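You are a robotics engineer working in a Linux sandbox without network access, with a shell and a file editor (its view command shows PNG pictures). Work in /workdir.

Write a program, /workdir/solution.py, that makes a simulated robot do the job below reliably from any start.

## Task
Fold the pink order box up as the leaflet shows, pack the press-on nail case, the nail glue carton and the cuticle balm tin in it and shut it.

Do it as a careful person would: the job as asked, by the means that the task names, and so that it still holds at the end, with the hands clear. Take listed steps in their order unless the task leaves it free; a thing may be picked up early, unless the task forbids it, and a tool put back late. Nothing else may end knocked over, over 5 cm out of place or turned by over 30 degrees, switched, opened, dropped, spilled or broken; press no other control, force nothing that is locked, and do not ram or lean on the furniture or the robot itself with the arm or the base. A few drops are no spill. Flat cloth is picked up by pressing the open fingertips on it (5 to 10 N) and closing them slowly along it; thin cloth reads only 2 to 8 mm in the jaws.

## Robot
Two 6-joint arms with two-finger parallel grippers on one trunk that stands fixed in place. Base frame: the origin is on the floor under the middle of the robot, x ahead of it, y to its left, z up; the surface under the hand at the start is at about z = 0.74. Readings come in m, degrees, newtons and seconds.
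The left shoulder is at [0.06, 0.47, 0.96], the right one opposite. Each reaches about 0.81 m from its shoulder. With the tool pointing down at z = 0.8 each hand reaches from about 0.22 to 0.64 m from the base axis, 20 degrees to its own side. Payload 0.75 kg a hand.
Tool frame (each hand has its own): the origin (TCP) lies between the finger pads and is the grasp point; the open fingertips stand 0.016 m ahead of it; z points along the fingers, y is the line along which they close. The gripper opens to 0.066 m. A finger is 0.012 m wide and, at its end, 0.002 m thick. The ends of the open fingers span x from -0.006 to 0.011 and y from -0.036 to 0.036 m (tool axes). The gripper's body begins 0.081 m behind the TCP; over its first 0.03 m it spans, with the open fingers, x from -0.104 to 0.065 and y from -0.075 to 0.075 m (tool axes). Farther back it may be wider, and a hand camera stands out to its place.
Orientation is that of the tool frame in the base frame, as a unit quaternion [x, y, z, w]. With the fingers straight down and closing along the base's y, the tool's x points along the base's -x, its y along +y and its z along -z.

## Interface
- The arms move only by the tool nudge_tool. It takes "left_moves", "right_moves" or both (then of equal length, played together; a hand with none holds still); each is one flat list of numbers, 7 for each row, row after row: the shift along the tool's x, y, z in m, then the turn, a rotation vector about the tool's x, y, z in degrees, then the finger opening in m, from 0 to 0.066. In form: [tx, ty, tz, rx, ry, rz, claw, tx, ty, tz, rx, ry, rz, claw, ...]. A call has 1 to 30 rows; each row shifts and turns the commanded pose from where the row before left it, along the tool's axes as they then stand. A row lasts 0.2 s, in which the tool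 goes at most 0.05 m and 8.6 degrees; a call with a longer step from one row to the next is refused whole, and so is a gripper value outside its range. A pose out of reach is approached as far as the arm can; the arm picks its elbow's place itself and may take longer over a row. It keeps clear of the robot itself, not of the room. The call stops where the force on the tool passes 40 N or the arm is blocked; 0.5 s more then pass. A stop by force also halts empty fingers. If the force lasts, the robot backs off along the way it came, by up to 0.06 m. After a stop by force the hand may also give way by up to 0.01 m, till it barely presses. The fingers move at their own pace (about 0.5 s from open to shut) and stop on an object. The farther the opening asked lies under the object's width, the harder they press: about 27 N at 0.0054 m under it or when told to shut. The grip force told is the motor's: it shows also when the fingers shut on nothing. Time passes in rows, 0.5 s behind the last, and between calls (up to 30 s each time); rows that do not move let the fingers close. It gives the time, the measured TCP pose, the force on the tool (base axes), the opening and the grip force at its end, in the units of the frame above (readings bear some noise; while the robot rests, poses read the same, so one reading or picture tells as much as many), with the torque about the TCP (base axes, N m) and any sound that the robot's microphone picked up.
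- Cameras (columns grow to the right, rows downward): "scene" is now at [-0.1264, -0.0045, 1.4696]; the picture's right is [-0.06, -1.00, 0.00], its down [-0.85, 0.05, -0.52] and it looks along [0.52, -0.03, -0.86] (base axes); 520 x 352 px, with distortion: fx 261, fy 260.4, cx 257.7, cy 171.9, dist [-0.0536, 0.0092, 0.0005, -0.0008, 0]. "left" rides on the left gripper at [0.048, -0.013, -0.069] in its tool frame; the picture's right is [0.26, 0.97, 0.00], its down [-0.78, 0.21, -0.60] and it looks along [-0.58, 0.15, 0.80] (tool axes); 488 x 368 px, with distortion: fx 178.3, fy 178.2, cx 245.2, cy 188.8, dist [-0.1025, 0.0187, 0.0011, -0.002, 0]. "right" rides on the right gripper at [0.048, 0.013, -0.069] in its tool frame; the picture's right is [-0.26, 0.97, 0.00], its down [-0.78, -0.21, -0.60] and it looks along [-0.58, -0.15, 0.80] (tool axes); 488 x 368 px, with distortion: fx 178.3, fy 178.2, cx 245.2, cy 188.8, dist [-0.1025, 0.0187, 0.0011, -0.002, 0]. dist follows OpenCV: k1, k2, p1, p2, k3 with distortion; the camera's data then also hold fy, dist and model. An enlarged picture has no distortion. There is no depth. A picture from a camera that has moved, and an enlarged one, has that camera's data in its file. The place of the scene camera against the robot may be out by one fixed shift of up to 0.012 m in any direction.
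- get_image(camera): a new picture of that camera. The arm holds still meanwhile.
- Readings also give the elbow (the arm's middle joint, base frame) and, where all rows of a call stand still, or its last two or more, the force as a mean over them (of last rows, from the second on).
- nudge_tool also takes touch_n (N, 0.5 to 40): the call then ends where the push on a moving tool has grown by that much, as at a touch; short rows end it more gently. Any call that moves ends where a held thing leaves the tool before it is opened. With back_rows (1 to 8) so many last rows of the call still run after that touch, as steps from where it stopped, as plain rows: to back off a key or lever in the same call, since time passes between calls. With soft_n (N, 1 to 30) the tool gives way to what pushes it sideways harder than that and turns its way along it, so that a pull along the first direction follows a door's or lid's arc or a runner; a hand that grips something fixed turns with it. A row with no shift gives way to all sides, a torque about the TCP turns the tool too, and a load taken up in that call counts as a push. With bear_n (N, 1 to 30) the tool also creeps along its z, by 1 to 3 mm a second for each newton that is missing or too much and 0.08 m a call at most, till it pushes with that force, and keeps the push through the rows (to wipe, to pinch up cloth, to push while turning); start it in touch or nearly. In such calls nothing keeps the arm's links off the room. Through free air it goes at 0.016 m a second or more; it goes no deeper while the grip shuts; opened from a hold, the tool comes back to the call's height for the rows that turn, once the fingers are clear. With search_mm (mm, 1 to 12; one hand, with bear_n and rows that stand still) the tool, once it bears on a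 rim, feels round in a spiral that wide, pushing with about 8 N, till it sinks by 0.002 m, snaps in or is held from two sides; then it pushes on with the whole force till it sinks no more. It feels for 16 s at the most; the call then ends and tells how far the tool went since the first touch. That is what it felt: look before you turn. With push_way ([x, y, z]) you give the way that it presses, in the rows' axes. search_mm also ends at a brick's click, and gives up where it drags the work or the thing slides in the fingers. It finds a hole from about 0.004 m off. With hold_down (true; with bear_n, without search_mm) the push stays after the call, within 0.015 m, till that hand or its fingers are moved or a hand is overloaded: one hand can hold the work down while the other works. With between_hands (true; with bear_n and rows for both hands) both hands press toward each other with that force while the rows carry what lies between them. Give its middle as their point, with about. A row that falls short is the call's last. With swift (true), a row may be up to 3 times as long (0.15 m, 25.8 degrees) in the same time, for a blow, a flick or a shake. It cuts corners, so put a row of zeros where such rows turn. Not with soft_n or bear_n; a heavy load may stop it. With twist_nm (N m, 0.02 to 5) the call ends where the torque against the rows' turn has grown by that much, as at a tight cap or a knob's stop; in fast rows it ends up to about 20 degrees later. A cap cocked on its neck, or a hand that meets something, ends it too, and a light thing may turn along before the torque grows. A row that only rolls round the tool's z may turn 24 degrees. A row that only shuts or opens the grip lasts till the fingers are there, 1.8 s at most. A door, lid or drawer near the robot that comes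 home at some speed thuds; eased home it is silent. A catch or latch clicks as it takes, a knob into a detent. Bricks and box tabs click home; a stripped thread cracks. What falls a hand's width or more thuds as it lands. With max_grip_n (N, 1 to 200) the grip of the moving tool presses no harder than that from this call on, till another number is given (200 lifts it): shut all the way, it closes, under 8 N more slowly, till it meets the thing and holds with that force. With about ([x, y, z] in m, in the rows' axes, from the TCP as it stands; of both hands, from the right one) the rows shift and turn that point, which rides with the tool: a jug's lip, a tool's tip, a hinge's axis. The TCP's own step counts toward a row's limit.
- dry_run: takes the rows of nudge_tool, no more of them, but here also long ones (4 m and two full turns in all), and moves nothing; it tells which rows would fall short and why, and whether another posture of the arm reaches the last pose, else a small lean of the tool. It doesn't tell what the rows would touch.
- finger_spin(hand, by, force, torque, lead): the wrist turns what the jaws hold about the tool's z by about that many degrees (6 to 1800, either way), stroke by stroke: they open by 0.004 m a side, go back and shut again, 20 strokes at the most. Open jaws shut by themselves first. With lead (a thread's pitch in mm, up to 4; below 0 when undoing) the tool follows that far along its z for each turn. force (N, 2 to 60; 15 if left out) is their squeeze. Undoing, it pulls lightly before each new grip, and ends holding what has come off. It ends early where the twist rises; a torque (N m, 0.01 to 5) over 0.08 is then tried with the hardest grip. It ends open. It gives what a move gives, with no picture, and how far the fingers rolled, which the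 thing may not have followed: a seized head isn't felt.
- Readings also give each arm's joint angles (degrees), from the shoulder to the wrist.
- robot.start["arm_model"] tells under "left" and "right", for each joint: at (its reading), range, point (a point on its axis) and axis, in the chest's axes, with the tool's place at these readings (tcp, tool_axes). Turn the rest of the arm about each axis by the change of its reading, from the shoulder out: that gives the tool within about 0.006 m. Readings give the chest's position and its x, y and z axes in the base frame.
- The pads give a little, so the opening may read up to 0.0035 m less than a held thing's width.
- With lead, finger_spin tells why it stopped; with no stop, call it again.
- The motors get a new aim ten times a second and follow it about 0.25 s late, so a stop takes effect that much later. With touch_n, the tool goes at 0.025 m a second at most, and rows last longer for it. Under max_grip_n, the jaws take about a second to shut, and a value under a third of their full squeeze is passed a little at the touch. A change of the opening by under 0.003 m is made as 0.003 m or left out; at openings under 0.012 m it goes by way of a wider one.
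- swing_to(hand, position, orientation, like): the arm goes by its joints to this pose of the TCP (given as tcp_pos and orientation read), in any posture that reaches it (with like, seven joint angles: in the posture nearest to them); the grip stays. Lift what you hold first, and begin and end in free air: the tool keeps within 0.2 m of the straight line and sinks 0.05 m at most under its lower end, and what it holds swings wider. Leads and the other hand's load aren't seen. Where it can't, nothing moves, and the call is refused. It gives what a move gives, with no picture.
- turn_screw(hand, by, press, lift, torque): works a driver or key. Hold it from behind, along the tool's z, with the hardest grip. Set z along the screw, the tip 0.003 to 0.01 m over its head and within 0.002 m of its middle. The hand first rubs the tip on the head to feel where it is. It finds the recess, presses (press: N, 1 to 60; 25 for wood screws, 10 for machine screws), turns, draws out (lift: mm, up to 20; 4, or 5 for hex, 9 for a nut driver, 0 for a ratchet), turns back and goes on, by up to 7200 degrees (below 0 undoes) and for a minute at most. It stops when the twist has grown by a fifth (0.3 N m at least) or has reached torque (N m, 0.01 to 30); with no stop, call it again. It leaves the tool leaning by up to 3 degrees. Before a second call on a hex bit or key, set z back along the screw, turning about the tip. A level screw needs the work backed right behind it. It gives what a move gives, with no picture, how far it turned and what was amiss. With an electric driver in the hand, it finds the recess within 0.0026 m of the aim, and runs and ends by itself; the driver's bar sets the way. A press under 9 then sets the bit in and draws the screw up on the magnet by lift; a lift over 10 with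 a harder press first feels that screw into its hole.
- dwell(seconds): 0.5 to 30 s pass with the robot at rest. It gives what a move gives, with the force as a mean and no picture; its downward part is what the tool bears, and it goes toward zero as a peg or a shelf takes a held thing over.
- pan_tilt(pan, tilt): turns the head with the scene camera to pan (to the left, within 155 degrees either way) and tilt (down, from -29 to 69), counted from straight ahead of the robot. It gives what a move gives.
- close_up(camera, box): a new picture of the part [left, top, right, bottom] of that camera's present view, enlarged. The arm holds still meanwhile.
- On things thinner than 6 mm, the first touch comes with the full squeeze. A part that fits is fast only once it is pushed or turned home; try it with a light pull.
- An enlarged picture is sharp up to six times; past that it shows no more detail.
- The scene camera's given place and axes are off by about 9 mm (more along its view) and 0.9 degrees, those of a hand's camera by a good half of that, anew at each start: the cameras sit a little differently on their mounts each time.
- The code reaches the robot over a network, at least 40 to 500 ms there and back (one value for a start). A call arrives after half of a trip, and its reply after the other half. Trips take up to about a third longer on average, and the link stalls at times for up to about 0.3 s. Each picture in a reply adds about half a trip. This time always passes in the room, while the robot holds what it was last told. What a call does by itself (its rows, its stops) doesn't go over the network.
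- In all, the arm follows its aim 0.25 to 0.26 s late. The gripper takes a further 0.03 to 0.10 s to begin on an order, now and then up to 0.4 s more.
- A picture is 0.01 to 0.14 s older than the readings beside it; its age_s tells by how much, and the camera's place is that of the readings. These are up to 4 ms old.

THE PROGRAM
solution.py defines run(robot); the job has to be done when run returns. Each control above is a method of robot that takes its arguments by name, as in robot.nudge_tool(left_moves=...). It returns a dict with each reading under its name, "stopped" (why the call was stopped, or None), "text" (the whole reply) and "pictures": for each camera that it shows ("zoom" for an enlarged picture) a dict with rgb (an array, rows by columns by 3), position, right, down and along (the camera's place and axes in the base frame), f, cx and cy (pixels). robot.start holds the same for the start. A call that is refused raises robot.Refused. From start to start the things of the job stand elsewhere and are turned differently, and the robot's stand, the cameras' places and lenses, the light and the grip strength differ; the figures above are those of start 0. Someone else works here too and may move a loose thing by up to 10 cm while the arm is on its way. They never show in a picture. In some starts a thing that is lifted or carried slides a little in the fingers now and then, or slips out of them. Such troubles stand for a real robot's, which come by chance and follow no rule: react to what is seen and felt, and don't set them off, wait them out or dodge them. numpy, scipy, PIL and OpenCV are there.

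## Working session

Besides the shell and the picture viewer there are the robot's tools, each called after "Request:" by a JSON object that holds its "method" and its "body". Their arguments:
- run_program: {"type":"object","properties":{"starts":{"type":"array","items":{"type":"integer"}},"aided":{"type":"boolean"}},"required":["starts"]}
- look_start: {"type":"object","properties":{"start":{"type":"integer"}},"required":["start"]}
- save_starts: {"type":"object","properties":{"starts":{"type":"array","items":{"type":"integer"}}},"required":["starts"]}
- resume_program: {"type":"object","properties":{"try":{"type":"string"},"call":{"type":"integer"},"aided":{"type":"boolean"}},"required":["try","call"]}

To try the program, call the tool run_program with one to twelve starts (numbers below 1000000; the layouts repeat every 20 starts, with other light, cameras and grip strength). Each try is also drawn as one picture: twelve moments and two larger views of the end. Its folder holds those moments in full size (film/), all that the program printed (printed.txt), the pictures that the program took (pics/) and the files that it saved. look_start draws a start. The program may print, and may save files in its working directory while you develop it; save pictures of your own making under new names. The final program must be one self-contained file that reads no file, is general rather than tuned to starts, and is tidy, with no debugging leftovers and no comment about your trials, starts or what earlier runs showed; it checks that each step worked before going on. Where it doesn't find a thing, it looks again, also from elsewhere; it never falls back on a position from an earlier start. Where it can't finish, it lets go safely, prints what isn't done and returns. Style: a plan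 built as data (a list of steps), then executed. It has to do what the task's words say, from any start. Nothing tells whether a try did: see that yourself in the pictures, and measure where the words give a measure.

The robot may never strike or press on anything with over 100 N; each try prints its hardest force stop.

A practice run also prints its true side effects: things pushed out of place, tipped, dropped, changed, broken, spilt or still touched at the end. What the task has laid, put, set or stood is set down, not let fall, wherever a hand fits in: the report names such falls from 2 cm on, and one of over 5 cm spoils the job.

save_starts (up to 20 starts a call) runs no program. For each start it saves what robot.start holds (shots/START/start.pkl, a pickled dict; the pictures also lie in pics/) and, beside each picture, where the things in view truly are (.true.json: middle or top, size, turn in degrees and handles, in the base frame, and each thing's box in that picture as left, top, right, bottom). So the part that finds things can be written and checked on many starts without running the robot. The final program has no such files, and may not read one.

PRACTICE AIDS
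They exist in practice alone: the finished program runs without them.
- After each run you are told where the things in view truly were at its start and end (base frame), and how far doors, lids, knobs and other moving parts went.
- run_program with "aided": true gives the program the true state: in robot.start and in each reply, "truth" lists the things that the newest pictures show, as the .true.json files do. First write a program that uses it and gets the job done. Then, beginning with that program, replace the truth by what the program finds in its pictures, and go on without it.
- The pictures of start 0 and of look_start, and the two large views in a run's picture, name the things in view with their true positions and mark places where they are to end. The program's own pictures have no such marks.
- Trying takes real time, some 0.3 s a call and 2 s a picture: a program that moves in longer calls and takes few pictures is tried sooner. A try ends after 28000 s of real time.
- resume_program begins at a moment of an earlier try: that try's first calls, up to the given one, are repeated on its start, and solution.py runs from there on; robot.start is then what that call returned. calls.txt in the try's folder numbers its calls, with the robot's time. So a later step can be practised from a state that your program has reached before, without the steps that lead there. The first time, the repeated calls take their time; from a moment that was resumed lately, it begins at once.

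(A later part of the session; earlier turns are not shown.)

```bash
cd /workdir && ls && wc -l src/*.py
```

```text
an1.py
an2.py
an3.py
an4.py
an5.py
an6.py
build.py
carve.py
dbg.py
dev
dg.py
e.py
e1.py
e_front.py
ed.py
geo.py
ld.py
maps.py
mk.py
mont.py
o1.txt
o2.txt
pics
pnp.pkl
q.py
q2.py
rect.py
runs
shots
solution.py
src
start0
t.py
t1.py
t2.py
t3.py
top.py
tops.py
tp.py
util.py
v
x1.py
xf.py
   135 src/10_geometry.py
   184 src/20_arms.py
   108 src/30_box.py
   124 src/40_pictures.py
   106 src/45_room.py
   107 src/50_calibration.py
   159 src/55_tracking.py
    54 src/58_articles.py
    84 src/60_hands.py
   533 src/65_tasks.py
   189 src/70_planning.py
   246 src/80_job.py
    64 src/90_plan.py
  2093 total
```

```bash
cd /workdir && cat src/65_tasks.py
```

```text
# ---------------------------------------------------------------- tasks

PITCHES = (0, 8, -8, 16, -16, 24, -24)
SPINS = np.array([pose(R=rot_z(spin)) for spin in range(0, 360, 30)])


def holds_on_flat(spots):
    """Frames for shut fingers that press on flat card, as an array [spot and lean, spin]."""
    leans = [(0, 0)] + [(heading, lean) for lean in (14, 24, 32, 39) for heading in range(0, 360, 24)]
    return np.array([pose([*spot, CARD], aim(*lean)) for spot in spots for lean in leans])[:, None] @ SPINS


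def holds_on_front_wall():
    """Frames for shut fingers that press on the finished front wall from in front, their tips lying along it."""
    frames = [by_rear_finger(np.array([x, -63.0, 49.0]), aim(heading, lean, spin - heading + 90), 0).frame
              for x in (-30, 0, 30) for lean in (32, 38, 45) for heading in range(30, 151, 15)
              for spin in (-135, -112, -90, -68, -45, 45, 68, 90, 112, 135)]
    return np.reshape(frames, (-1, 10, 4, 4))


class Task:
    """One piece of work. Each of its styles is a tuple of arguments for way and perform, led by a pitch or tilt.

    way lists the key waypoints, from the first in free air to the last. chains names the creases that may change,
    and outcome the angles that they should have afterwards. By the allowance the hands may come nearer than usual
    to the card and to each other."""

    styles, holds, hold_force, chains, outcome = [(pitch,) for pitch in PITCHES], None, 0.0, (), {}
    among_walls, allowance = False, 0.0

    def __init__(self, name, job):
        self.name, self.job, self.angles = name, job, dict(job.angles)

    def way(self, *style):
        raise NotImplementedError

    def fetch(self, *style):
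        """Waypoints in the robot's axes that come before the way."""
        return []

    def entry(self, *style):
        return self.way(*style)[0]

    def perform(self, hand, *style):
        raise NotImplementedError


class Hinge:
    """A panel that starts out flat, seen in the plane across its crease. The rear finger works on it from outside."""

    STIFFNESS = 4.0  # N mm a degree

    def __init__(self, name, at, heading, length, pitch):
        self.name, self.heading, self.length, self.pitch = name, heading, length, pitch
        self.out, self.at = rot_z(heading)[:, 0], np.array([*at, CARD / 2])

    def along(self, angle):
        return self.out * cos(angle) + UP * sin(angle)

    def resistance(self, angle, lever):
        return self.STIFFNESS * min(angle, 8.4 + 0.4 * angle) / lever * self.along(angle + 90)

    def beside(self, height=0.0, push=NONE):
        """The finger on the table, just outside the edge."""
        point = self.at + (self.length + 7) * self.out + (height - 1.3) * UP
        return by_rear_finger(point, jaws(self.heading + 180, 2.4, self.pitch), OPEN, push)

    def on_edge(self, angle, squeeze):
        point = self.at + (self.length + 0.6) * self.along(angle) - 1.2 * self.along(angle + 90)
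        push = self.resistance(angle, self.length) - squeeze * self.along(0.7 * angle)
        return by_rear_finger(point, jaws(self.heading + 180, np.interp(angle, [20, 45], [2.4, 9]), self.pitch), 58.0, push)

    def behind(self, angle, overlap=10.0):
        """The finger outside the panel, reaching that far below its edge."""
        roll = np.interp(angle, [20, 70], [2.4, 10])
        lean = min(roll + 5.7, 90 - angle)
        edge = self.at + self.length * self.along(angle) - 2 * self.along(angle + 90)
        point = edge - min(overlap, (edge[2] - 1.5) / max(cos(lean), 0.1)) * self.along(90 - lean)
        push = self.resistance(angle, self.length - np.interp(angle, [60, 85], [0, overlap]))
        return by_rear_finger(point, jaws(self.heading + 180, roll, self.pitch), np.interp(angle, [45, 90], [58, 36]),
                              push - np.interp(angle, [30, 60], [4, 1]) * self.along(angle), {self.name: angle})


def side_hinge(side, pitch, y=0.0):
    return Hinge(side + " side", (SIDES[side] * SIDE_X, y), 90 - 90 * SIDES[side], WALL, pitch)


class LiftEdge(Task):
    """Press on a flat panel's cut edge and raise it by friction, until its crease leaves room for a finger under it.

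    The hold lies in line with the push, or the box would turn away."""

    hold_force, TOP = 17.0, 45

    def __init__(self, job, side):
        super().__init__(side + " side's edge", job)
        self.side, self.outcome, self.chains = side, {side + " side": 17.0}, [{side + " side": (0, 40)}]
        self.holds = holds_on_flat(np.outer([15, -10, -35, -55], [SIDES[side], 0]))

    def hinge(self, pitch):
        return side_hinge(self.side, pitch)

    def way(self, pitch):
        hinge = self.hinge(pitch)
        return [aside(hinge.beside(), 65 * UP), hinge.beside(), hinge.on_edge(self.TOP, 0), aside(hinge.beside(), 65 * UP)]

    def lift(self, hand, hinge):
        """Tells whether the edge still presses on the finger at the end."""
        squeeze = min(6.0 + self.job.attempts[self.name], 10)
        hand.go(hinge.beside(8), settle=True)
        hand.go(hinge.beside(0, -6 * UP), speed=30, rest=1)
        hinge.at = hinge.at - np.clip(hand.miss(hinge.beside())[2], -4, 4) * UP
        touch = hinge.on_edge(0, squeeze)
        hand.go(touch._replace(push=touch.push - 2 * UP), speed=30, rest=3)
        hand.follow([hinge.on_edge(angle, squeeze) for angle in (0, 4, *steps(11, self.TOP, 7))], most=9)
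        return hand.arm.squeeze > 1.2

    def perform(self, hand, pitch):
        hinge = self.hinge(pitch)
        if self.lift(hand, hinge):
            hand.rig.dwell(3)
            self.chains = []
        hand.go(hinge.on_edge(36, 2), aside(hinge.on_edge(27, 0), 4 * hinge.out, opening=OPEN))


class RaiseSide(Task):
    """Push a side well past upright, so that it springs back to upright."""

    styles = [(pitch, y) for pitch in PITCHES for y in (-35, 0, 35)]
    holds, hold_force = holds_on_flat(grid([-30, 0, 30], [-48, -24, 24, 48])), 17.0

    def __init__(self, job, side):
        super().__init__(side + " side", job)
        self.side, ears = side, (side + " front ear", side + " back ear")
        self.chains = [{self.name: (0, 110), ears[0]: (-50, 10)}, {ears[1]: (-50, 10)}]
        self.outcome = {self.name: 89.0, **dict.fromkeys(ears, -16.0)}
        self.top = job.overfold(self.name, 150, 90, 160)

    def way(self, *style):
        hinge, first = side_hinge(self.side, *style), self.angles[self.name]
        start = hinge.beside(2.5) if first < 30 else aside(hinge.behind(first - 16), NONE)
        sweep = [hinge.behind(angle) for angle in np.linspace(max(first, 40), self.top, 4)]
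        return [aside(start, 65 * UP), start, *sweep, aside(hinge.behind(72), 55 * UP, angles=self.outcome)]

    def perform(self, hand, *style):
        hinge = side_hinge(self.side, *style)
        hand.go(self.way(*style)[1], settle=True)
        hand.follow([hinge.behind(angle) for angle in steps(self.angles[self.name], self.top, 10)])
        self.job.overfolded[self.name] = self.top
        hand.rig.dwell(30)
        hand.go(*(aside(hinge.behind(angle), NONE, opening=36.0) for angle in steps(self.top - 10, 72, 10)))


class Twist(Task):
    """Pinch a small panel, turn it well past square, and bring it back to square."""

    def __init__(self, name, job, point, top, wait, posture):
        super().__init__(name, job)
        self.point, self.wait, self.posture = point, wait, posture
        self.top = 90 if self.angles[name] > 90 else job.overfold(name, top, 91, 166)
        self.outcome = {name: 90.0, **posture}

    def heading(self, tilt):
        raise NotImplementedError

    def at(self, angle, tilt, opening=0.0, back=0.0):
        return pinch({**self.angles, **self.posture, self.name: angle}, self.name, self.point, self.heading(tilt), opening, back)

    def start(self, tilt, back=0.0):
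        return pinch(self.angles, self.name, self.point, self.heading(tilt), 28.0, back)

    def way(self, tilt):
        turn = [self.at(angle, tilt) for angle in np.linspace(self.angles[self.name], self.top, 7)]
        return [self.start(tilt, 45), *turn, self.at(90, tilt, 20.0, 45)]

    def perform(self, hand, tilt):
        hand.go(self.start(tilt, 20), settle=True)
        hand.go(self.start(tilt), rest=1)
        hand.take(0.8, 7)
        hand.go(*(self.at(angle, tilt) for angle in steps(self.angles[self.name], self.top, 5.5)), rest=1)
        hand.keep(0.5)
        self.job.overfolded[self.name] = self.top
        hand.rig.dwell(self.wait)
        hand.go(*(self.at(angle, tilt) for angle in steps(self.top, 90, 5.5)), rest=1)
        hand.rig.grip(hand.arm, 20)


class TurnEar(Twist):
    styles = [(0,)]
    holds, hold_force = holds_on_flat(np.vstack([grid([-50, 0, 50], [-145, -35, 35, 150]), [(0, -95), (0, 95)]])), 12.0

    def __init__(self, job, side, end):
        self.sign, wall = SIDES[side], side + " side"
        point = (self.sign * (SIDE_X + 33), (EAR_Y + 40) * (1 if end == "back" else -1))
        super().__init__(f"{side} {end} ear", job, point, 157, 10, {wall: min(job.angles[wall], 89.0)})
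        self.chains = [{wall: (75, 100), self.name: (-50, 125)}]

    def heading(self, tilt):
        return 90 + 90 * self.sign


class TurnWing(Twist):
    styles, allowance = [(27,), (33,)], 15.0
    holds, hold_force = holds_on_flat(grid([-40, 0, 40], [-25, 0, 20])), 12.0

    def __init__(self, job, side):
        self.sign = SIDES[side]
        super().__init__(side + " wing", job, (self.sign * (WING_X + 31), 206), 153, 30, {})
        self.chains = [LID_CHAIN, {self.name: (-20, 125)}]

    def heading(self, tilt):
        return -90 - self.sign * tilt


LID_CHAIN = {"back": (-3, 95), "lid": (-3, 100)}


def front_rows(rows, pitch):
    """Waypoints from rows of the rear fingertip's y and z, the roll, the opening and the push along y and z."""
    return [by_rear_finger(np.array([0, y, z]), jaws(90, roll, pitch), opening, np.array([0, *(push or (0, 0))], float))
            for y, z, roll, opening, *push in rows]


class CurlFront(LiftEdge):
    """Lift the inner wall's edge and push it over. That creases the wall top, so that a finger gets under the front wall."""

    CURL = [(-138, 38, 12, 60, 3, 0), (-125, 40, 12, 62, 3, 0), (-112, 42, 10, 64, 3, 0), (-100, 43, 8, 66, 3, 0), (-88, 43, 6, 66, 3, 0)]
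    BACK = [(-110, 46, 6, 66), (-140, 50, 10, 66)]

    holds, allowance = holds_on_flat(grid([-10, 0, 10], [20, 27, 34])), 4.0
    chains, outcome = [{"front": (0, 20), "top": (0, 80)}], {"front": 4.0, "top": 55.0, "inner": 14.0}

    def __init__(self, job):
        Task.__init__(self, "wall top", job)

    def hinge(self, pitch):
        return Hinge("top", (0, -114), -90, 49.8, pitch)

    def way(self, pitch):
        return super().way(pitch)[:2] + front_rows(self.CURL[::2] + [(-140, 80, 10, 66)], pitch)

    def perform(self, hand, pitch):
        hinge = self.hinge(pitch)
        if not self.lift(hand, hinge):
            raise Trouble("its edge slipped off the finger")
        hand.follow([hinge.on_edge(self.TOP, 4), *front_rows(self.CURL, pitch)], most=6)
        hand.rig.dwell(10)
        hand.go(*front_rows(self.BACK, pitch))


class BuildFront(Task):
    """Raise the front wall, roll the inner wall over the ears, pinch it at its foot and press its tabs home."""

    RAISE = [(-114, 4, 18, 66, 4, 0), (-111, 9, 18, 66, 4, 4), (-106, 16, 21, 66, 4, 5), (-100, 23, 24, 66, 4, 5),
             (-92, 29, 28, 66, 5, 4), (-84, 34, 32, 66, 6, 3), (-76, 38, 36, 66, 7, 1), (-68.1, 41, 42, 66, 7, -1)]
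    ROLL = [(-68.1, 41, 42, 45, 7, -1), (-68.1, 30, 32, 44, 7, -4), (-68.1, 27, 19, 42, 7, -5), (-68.1, 24, 8, 40, 5, -5),
            (-68.1, 20, 2, 34, 3, -4), (-68.1, 14.5, 0, 26, 2, -4)]
    DIVE = [(-68.1, 9, 0, 28, 2, -7), (-68.1, 4, 0, 31, 2, -7)]

    holds, hold_force, allowance = holds_on_flat(grid([-20, 0, 20], [20, 27, 34])), 17.0, 6.0
    chains = [{"front": (0, 92), "top": (35, 100), "inner": (0, 110)}]
    outcome = {"front": 89.5, "top": 92.0, "inner": 87.0, **{name: 90.0 for name in CREASES if "side" in name or "front ear" in name}}

    def rise(self, pitch):
        """From free air until the front wall is up; it may have got part of the way before."""
        front = self.angles["front"]
        if front < 28:
            return front_rows([(-140, 70, 10, 66), (-130, 20, 18, 66), (-122, 4, 18, 66), *self.RAISE], pitch)
        rows = [(y, z, 42, *rest) for y, z, _, *rest in self.RAISE if heading_of([-WALL_Y - y, z]) > min(front, 90) - 28]
        return front_rows([(rows[0][0] - 10, z, 42, 66) for z in (80, 50, rows[0][1])] + rows, pitch)

    def way(self, pitch):
        rise, roll = self.rise(pitch), front_rows(self.ROLL[::3] + self.DIVE[1:], pitch)
        return [rise[0], *rise[2:-1:3], *roll, aside(roll[-1], 80 * UP, angles=self.outcome)]

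    def perform(self, hand, pitch):
        rise = self.rise(pitch)
        hand.go(*rise[:3], settle=True)
        hand.go(*rise[3:], speed=40, rest=2)
        hand.go(*front_rows(self.ROLL[:1], pitch), rest=2)
        hand.go(*front_rows(self.ROLL[1:], pitch), speed=30)
        self.press(hand, pitch, self.pinch_foot(hand, pitch))

    def pinch_foot(self, hand, pitch):
        """Bring the tabs over their slots; tells where the wall's outer face was felt."""
        for _ in range(4):
            hand.go(*front_rows(self.DIVE, pitch), speed=30, rest=2)
            hand.go(*front_rows([(-68.1, 4, 0, opening, 0, -2) for opening in (26, 21, 17, 13)], pitch), speed=12, rest=2)
            hand.rig.grip(hand.arm, 0, max_grip_n=16)
            if hand.rig.grip(hand.arm, 0, max_grip_n=200) < 10:
                face = hand.rear_tip[1]
                hand.go(*front_rows([(face - 1, 5, 0, 18)], pitch), rest=5)
                if hand.arm.squeeze < 2:
                    return face
        raise Trouble("the inner wall did not stay down")

    @staticmethod
    def press(hand, pitch, face):
        hand.go(*front_rows([(face - 5, 12, 0, 20), (face - 5, 68, 0, 20)], pitch))
        on_top = front_rows([(face + 5.2, 50, 0, 0)], pitch)[0]
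        hand.go(aside(on_top, 16 * UP), rest=3)
        hand.go(aside(on_top, 9 * UP), settle=True)
        for force in (5, 11, 16):
            hand.go(on_top._replace(push=-force * UP), speed=30, rest=3)
        hand.go(on_top, aside(on_top, 20 * UP))


def lid_shape(turn, rest):
    """How back wall, lid and flap share a turn of the flap's edge, starting from their angles at rest."""
    shares = {"back": 0.535, "lid": 0.385, "flap": 0.08}
    first = sum(rest[name] for name in shares)
    return {name: share * turn + np.clip(1 - (turn - first) / 70, 0, 1) * (rest[name] - share * first) for name, share in shares.items()}


class LiftLid(Task):
    """Press on the flap's cut edge and raise it by friction, until there is room for a finger under it."""

    styles = [(pitch, x) for pitch in PITCHES for x in (-35, 0, 35)]
    holds, hold_force = holds_on_flat(grid([-15, 15], [-20, 10, 40])), 17.0
    chains, outcome = [LID_CHAIN, {"flap": (-5, 30)}], {"back": 2.0, "lid": 7.0}

    def at(self, turn, pitch, x, squeeze=0.0, drop=0.0):
        shape = lid_shape(turn, dict.fromkeys(self.angles, 0.0))
        edge = on_panel(shape, "flap", x, EDGE_Y + 0.6, 0.3)
        chord = unit(edge - [x, WALL_Y, CARD / 2])
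        push = -squeeze * chord + min(0.02 * turn, 0.5) * np.cross(X, chord)
        return by_rear_finger(edge - drop * UP, jaws(-90, 2.4, pitch), 62.0, push, shape)

    def way(self, *style):
        beside = aside(self.at(0, *style), 7 * Y)
        return [aside(beside, 60 * UP), beside, self.at(46, *style, 12), aside(beside, 60 * UP)]

    def perform(self, hand, *style):
        beside = self.way(*style)[1]
        hand.go(aside(beside, 8 * UP), settle=True)
        hand.go(beside._replace(push=-5 * UP), speed=30, rest=1)
        grasp = (*style, 4.0 + self.job.attempts[self.name], np.clip(hand.miss(beside)[2], -4, 4))
        touch = self.at(0, *grasp)
        hand.go(touch._replace(push=touch.push - 2 * UP), speed=30, rest=3)
        hand.follow([self.at(turn, *grasp) for turn in (0, 1.5, 4, *steps(8, 44, 4))], most=9)
        hand.rig.dwell(3)
        hand.go(*(aside(self.at(turn, *style), 2 * Y) for turn in (40, 32, 24)), aside(self.at(20, *style), 15 * Y))


class RaiseLid(Task):
    """Push the lid over the box from under the flap's edge, until it stays up by itself."""

    styles = LiftLid.styles
    holds, hold_force = holds_on_front_wall(), 9.0
    chains, outcome, TOP = LiftLid.chains, {"back": 26.0, "lid": 26.0, "flap": 1.0}, 126

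    def at(self, turn, pitch, x):
        shape = lid_shape(turn, self.angles)
        edge = on_panel(shape, "flap", x, EDGE_Y + 0.6, 0.3)
        chord, roll = unit(edge - [x, WALL_Y, CARD / 2]), np.interp(turn, [15, 70], [26, 2.4])
        lean = min(roll + 5.7, 90 - turn)
        point = edge - min(24, (edge[2] - 2.5) / max(cos(lean), 0.1)) * np.array([0, sin(lean), cos(lean)])
        push = np.interp(turn, [0, 140], [0.3, 1.3]) * np.cross(X, chord) - np.interp(turn, [60, 80], [1.2, 0]) * chord
        return by_rear_finger(point, jaws(-90, roll, pitch), 62.0, push, shape)

    def way(self, *style):
        first = sum(self.angles[name] for name in self.outcome)
        sweep = [self.at(turn, *style) for turn in np.linspace(first, self.TOP, 6)]
        return [aside(sweep[0], [0, 25, 60]), aside(sweep[0], [0, 14, 2]), *sweep[1:],
                aside(self.at(42, *style), [0, 24, 55], angles=self.outcome)]

    def perform(self, hand, *style):
        first = sum(self.angles[name] for name in self.outcome)
        hand.go(self.way(*style)[1], settle=True)
        hand.go(self.at(first, *style), speed=30, rest=1)
        hand.go(*(self.at(turn, *style) for turn in steps(first, self.TOP, 4)))
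        hand.rig.dwell(20)
        hand.go(*(aside(self.at(turn, *style), NONE) for turn in steps(self.TOP - 8, 42, 9)), aside(self.at(42, *style), 20 * Y), speed=90)


class StandLid(Task):
    """Pinch the flap, pull the lid's crease straight and draw the back wall upright.

    Only if the back wall leads will the wings pass over the ears when the lid is shut."""

    styles, chains, outcome = LiftLid.styles, LiftLid.chains, {"back": 44.0, "lid": 17.0}
    holds, hold_force, PULL = holds_on_flat(grid([-40, 0, 40], [5, 25, 42])), 15.0, 5.0

    def course(self):
        """The stages, each with the angles of back wall, lid and flap and the seconds to stay there."""
        flap = self.angles["flap"]
        return [(self.angles["back"], 8, flap, 8), (86, 17, flap, 25), (46, 14, flap, 1)]

    def at(self, shape, pull, pitch, x, opening=0.0, back=0.0):
        angles = {**self.angles, **dict(zip(("back", "lid", "flap"), shape))}
        grip = pinch(angles, "flap", (x, FLAP_Y + 22), pitch - 90, opening, back)
        return grip._replace(push=pull * panel_poses(angles)["lid"][:3, 1])

    def stages(self, step, *style):
        shapes = np.array([[self.angles[name] for name in ("back", "lid", "flap")]] + [stage[:3] for stage in self.course()])
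        return [[self.at(first + t * (last - first), self.PULL, *style) for t in steps(0, 1, step)[1:]] for first, last in zip(shapes, shapes[1:])]

    def way(self, *style):
        first, last = [self.angles[name] for name in ("back", "lid", "flap")], self.course()[-1]
        return [self.at(first, 0, *style, 30.0, 50), self.at(first, 0, *style, 30.0), *sum(self.stages(0.34, *style), []),
                self.at(last, 0, *style, 30.0, 45)]

    def perform(self, hand, *style):
        hand.go(self.way(*style)[1], settle=True)
        hand.take(0.8, 7)
        for waypoints, (*_, wait) in zip(self.stages(0.2, *style), self.course()):
            hand.go(*waypoints, rest=1)
            hand.keep(0.5)
            hand.rig.dwell(wait)
        hand.go(aside(waypoints[-1], NONE), rest=1)
        hand.rig.grip(hand.arm, 30)


class BendFlap(StandLid):
    """Crease the flap only so far that it will spring against the front wall and keep the lid shut."""

    chains, outcome, PULL = [LID_CHAIN, {"flap": (-5, 110)}], {"back": 38.0, "lid": 15.0, "flap": 56.0}, 4.0

    def course(self):
        wanted = self.outcome["flap"]
        return [(32, 8, 105, 3) if self.angles["flap"] < wanted - 6 else (36, 8, wanted - 4, 8), (42, 12, wanted, 1)]


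class Pack(Task):
    """Take an article by its long sides and set it down in its place on the floor of the box."""

    among_walls, GRIP, CARRY_Z = True, 8.0, 66.0

    def __init__(self, job, article):
        super().__init__(article.name, job)
        self.article, self.found = article, job.found[article.name]
        turns = range(0, 180, 30) if article.length == article.width else [0]
        self.styles = [(pitch, turn, end) for pitch in (0, 12, -12, 22, -22, 30, -30) for turn in turns for end in (0, 180)]

    def grasp(self, place, floor, pitch, play):
        R = jaws(place[2] + 90, 0, pitch)
        return Waypoint(pose([*place[:2], floor + 4 + 5 * abs(sin(pitch))] + 4 * R[:, 2] * [1, 1, 0], R), min(OPEN, self.article.width + play))

    def fetch(self, pitch, turn, end):
        grasp = self.grasp(self.found.place + [0, 0, turn], TABLE_Z + self.found.floor, pitch, 22)
        return [aside(grasp, (self.CARRY_Z - self.found.floor) * UP), grasp]

    def way(self, pitch, turn, end):
        put = self.grasp(np.add(self.article.slot, [0, 0, end]), CARD, pitch, 8)
        return [aside(put, self.CARRY_Z * UP), put, aside(put, self.CARRY_Z * UP)]

    def pick_up(self, *style):
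        return [w._replace(frame=inverse(self.job.box) @ w.frame) for w in self.fetch(*style)]

    def entry(self, *style):
        return self.pick_up(*style)[0]

    def perform(self, hand, *style):
        article, (over, grasp) = self.article, self.pick_up(*style)
        now = self.job.locate(article)
        if now.score > 0.45 and np.linalg.norm(now.place[:2] - self.found.place[:2]) > 6:
            raise Trouble("it has been moved")
        hand.go(aside(grasp, 22 * UP), settle=True)
        hand.go(grasp, speed=40, rest=1, settle=True)
        hand.take(article.width - 6, article.width + 6, self.GRIP)
        above, put, _ = self.way(*style)
        hand.go(over._replace(opening=0.0), speed=80)
        hand.keep(article.width - 8)
        hand.hop(above._replace(opening=0.0), grid([-article.length / 2, article.length / 2], [-article.width / 2, article.width / 2], [22]))
        hand.rig.settle(hand.arm)
        hand.keep(article.width - 8)
        hand.go(aside(put, 8 * UP, opening=0.0), speed=50, settle=True)
        hand.go(aside(put, -1 * UP, opening=0.0, push=-1.5 * UP), speed=20, rest=2)
        hand.go(aside(put, -1 * UP), rest=4)
        hand.rig.grip(hand.arm, put.opening, max_grip_n=200)


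class ShutLid(Task):
    """Push the lid over with the rear finger, bend the flap in with the front one, and ease the lid home."""

    TUCK = [(149, 58), (151, 66), (152, 75), (153, 85), (154, 95), (155, 105), (157, 110), (159, 112), (162, 112), (165.5, 111)]
    LOWER = [(167, -8, 0.5), (169, 0, 0.5), (172, 6, 0.5), (175, 10, 0.5)]
    styles, allowance = [(pitch, x) for pitch in PITCHES[:5] for x in (-25, 0, 25)], 8.0
    holds, hold_force = RaiseLid.holds, 8.0
    chains, outcome = [LID_CHAIN, {"flap": (-20, 110)}], {"back": 89.0, "lid": 90.0, "flap": 89.0}

    @staticmethod
    def shape(turn, flap):
        back = np.interp(turn, [0, 110, 130, 145, 180], [0, 70, 82, 87, 88])
        return {"back": back, "lid": turn - back, "flap": flap}

    def over(self, turn, pitch, x):
        """The front finger rises early, to pass over the flap's edge."""
        shape, roll = self.shape(turn, self.angles["flap"]), np.interp(turn, [20, 40, 70, 92, 124, 138, 147], [30, 14, 2.4, 2.4, 26, 30, 22])
        lean = min(roll + 5.7, 90 - turn)
        edge = on_panel(shape, "lid", x, FLAP_Y + 0.5, -0.5)
        point = edge - min(np.interp(turn, [124, 144], [24, 50]), edge[2] - 3) * np.array([0, sin(lean), cos(lean)])
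        return by_rear_finger(point, jaws(-90, roll, pitch), OPEN, np.interp(turn, [60, 140], [0, 1]) * panel_poses(shape)["lid"][:3, 2], shape)

    def tuck(self, turn, flap, pitch, x):
        shape = self.shape(turn, flap)
        on_lid = on_panel(shape, "lid", x, FLAP_Y - 49.5, -0.5)
        span = on_panel(shape, "flap", x, FLAP_Y + 27, -0.5) - on_lid
        R = jaws(-90, heading_of([-span[1], span[2]]), pitch)
        return by_rear_finger(on_lid, R, min(OPEN, np.linalg.norm(span) - 1.2), 0.074 * max(flap - 58, 0) * Y, shape)

    def lower(self, turn, roll, force, pitch, x):
        shape = self.shape(turn, 95)
        return by_rear_finger(on_panel(shape, "lid", x, FLAP_Y - 49.5, -0.5), jaws(-90, roll, pitch), 60.0, -force * UP, shape)

    def way(self, *style):
        first = min(self.angles["back"] + self.angles["lid"], 120)
        start, end = self.over(first, *style), self.lower(180, 10, 0, *style)
        rise = [self.over(turn, *style) for turn in np.linspace(first, 147, 4)[1:]]
        return [aside(start, [0, 20, 70], angles={}), aside(start, 16 * Y, angles={}), *rise,
                *(self.tuck(*row, *style) for row in self.TUCK[::3]), end, aside(end, 45 * UP)]

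    @staticmethod
    def ease(hand, waypoints, each):
        for first in range(0, len(waypoints), each):
            hand.go(*waypoints[first:first + each], speed=40, rest=1)
            if np.linalg.norm(hand.miss(waypoints[first:first + each][-1])) > 9:
                raise Trouble("it jams")

    def perform(self, hand, *style):
        first = min(self.angles["back"] + self.angles["lid"], 120)
        hand.go(self.way(*style)[1], settle=True)
        self.ease(hand, [self.over(turn, *style) for turn in steps(first, 147, 4)], 3)
        tucks = [self.tuck(*row, *style) for row in self.TUCK]
        self.ease(hand, tucks, 2)
        hand.go(aside(tucks[-1], -3 * Y, opening=tucks[-1].opening + 6, push=-UP), speed=30)
        self.ease(hand, [self.lower(*row, *style) for row in self.LOWER], 1)
        for force in steps(-0.5, 7, 0.75):
            home = self.lower(179.5, 10, force, *style)
            self.ease(hand, [home], 1)
            if hand.miss(home)[2] > -0.8:
                break
        hand.rig.dwell(30)
```

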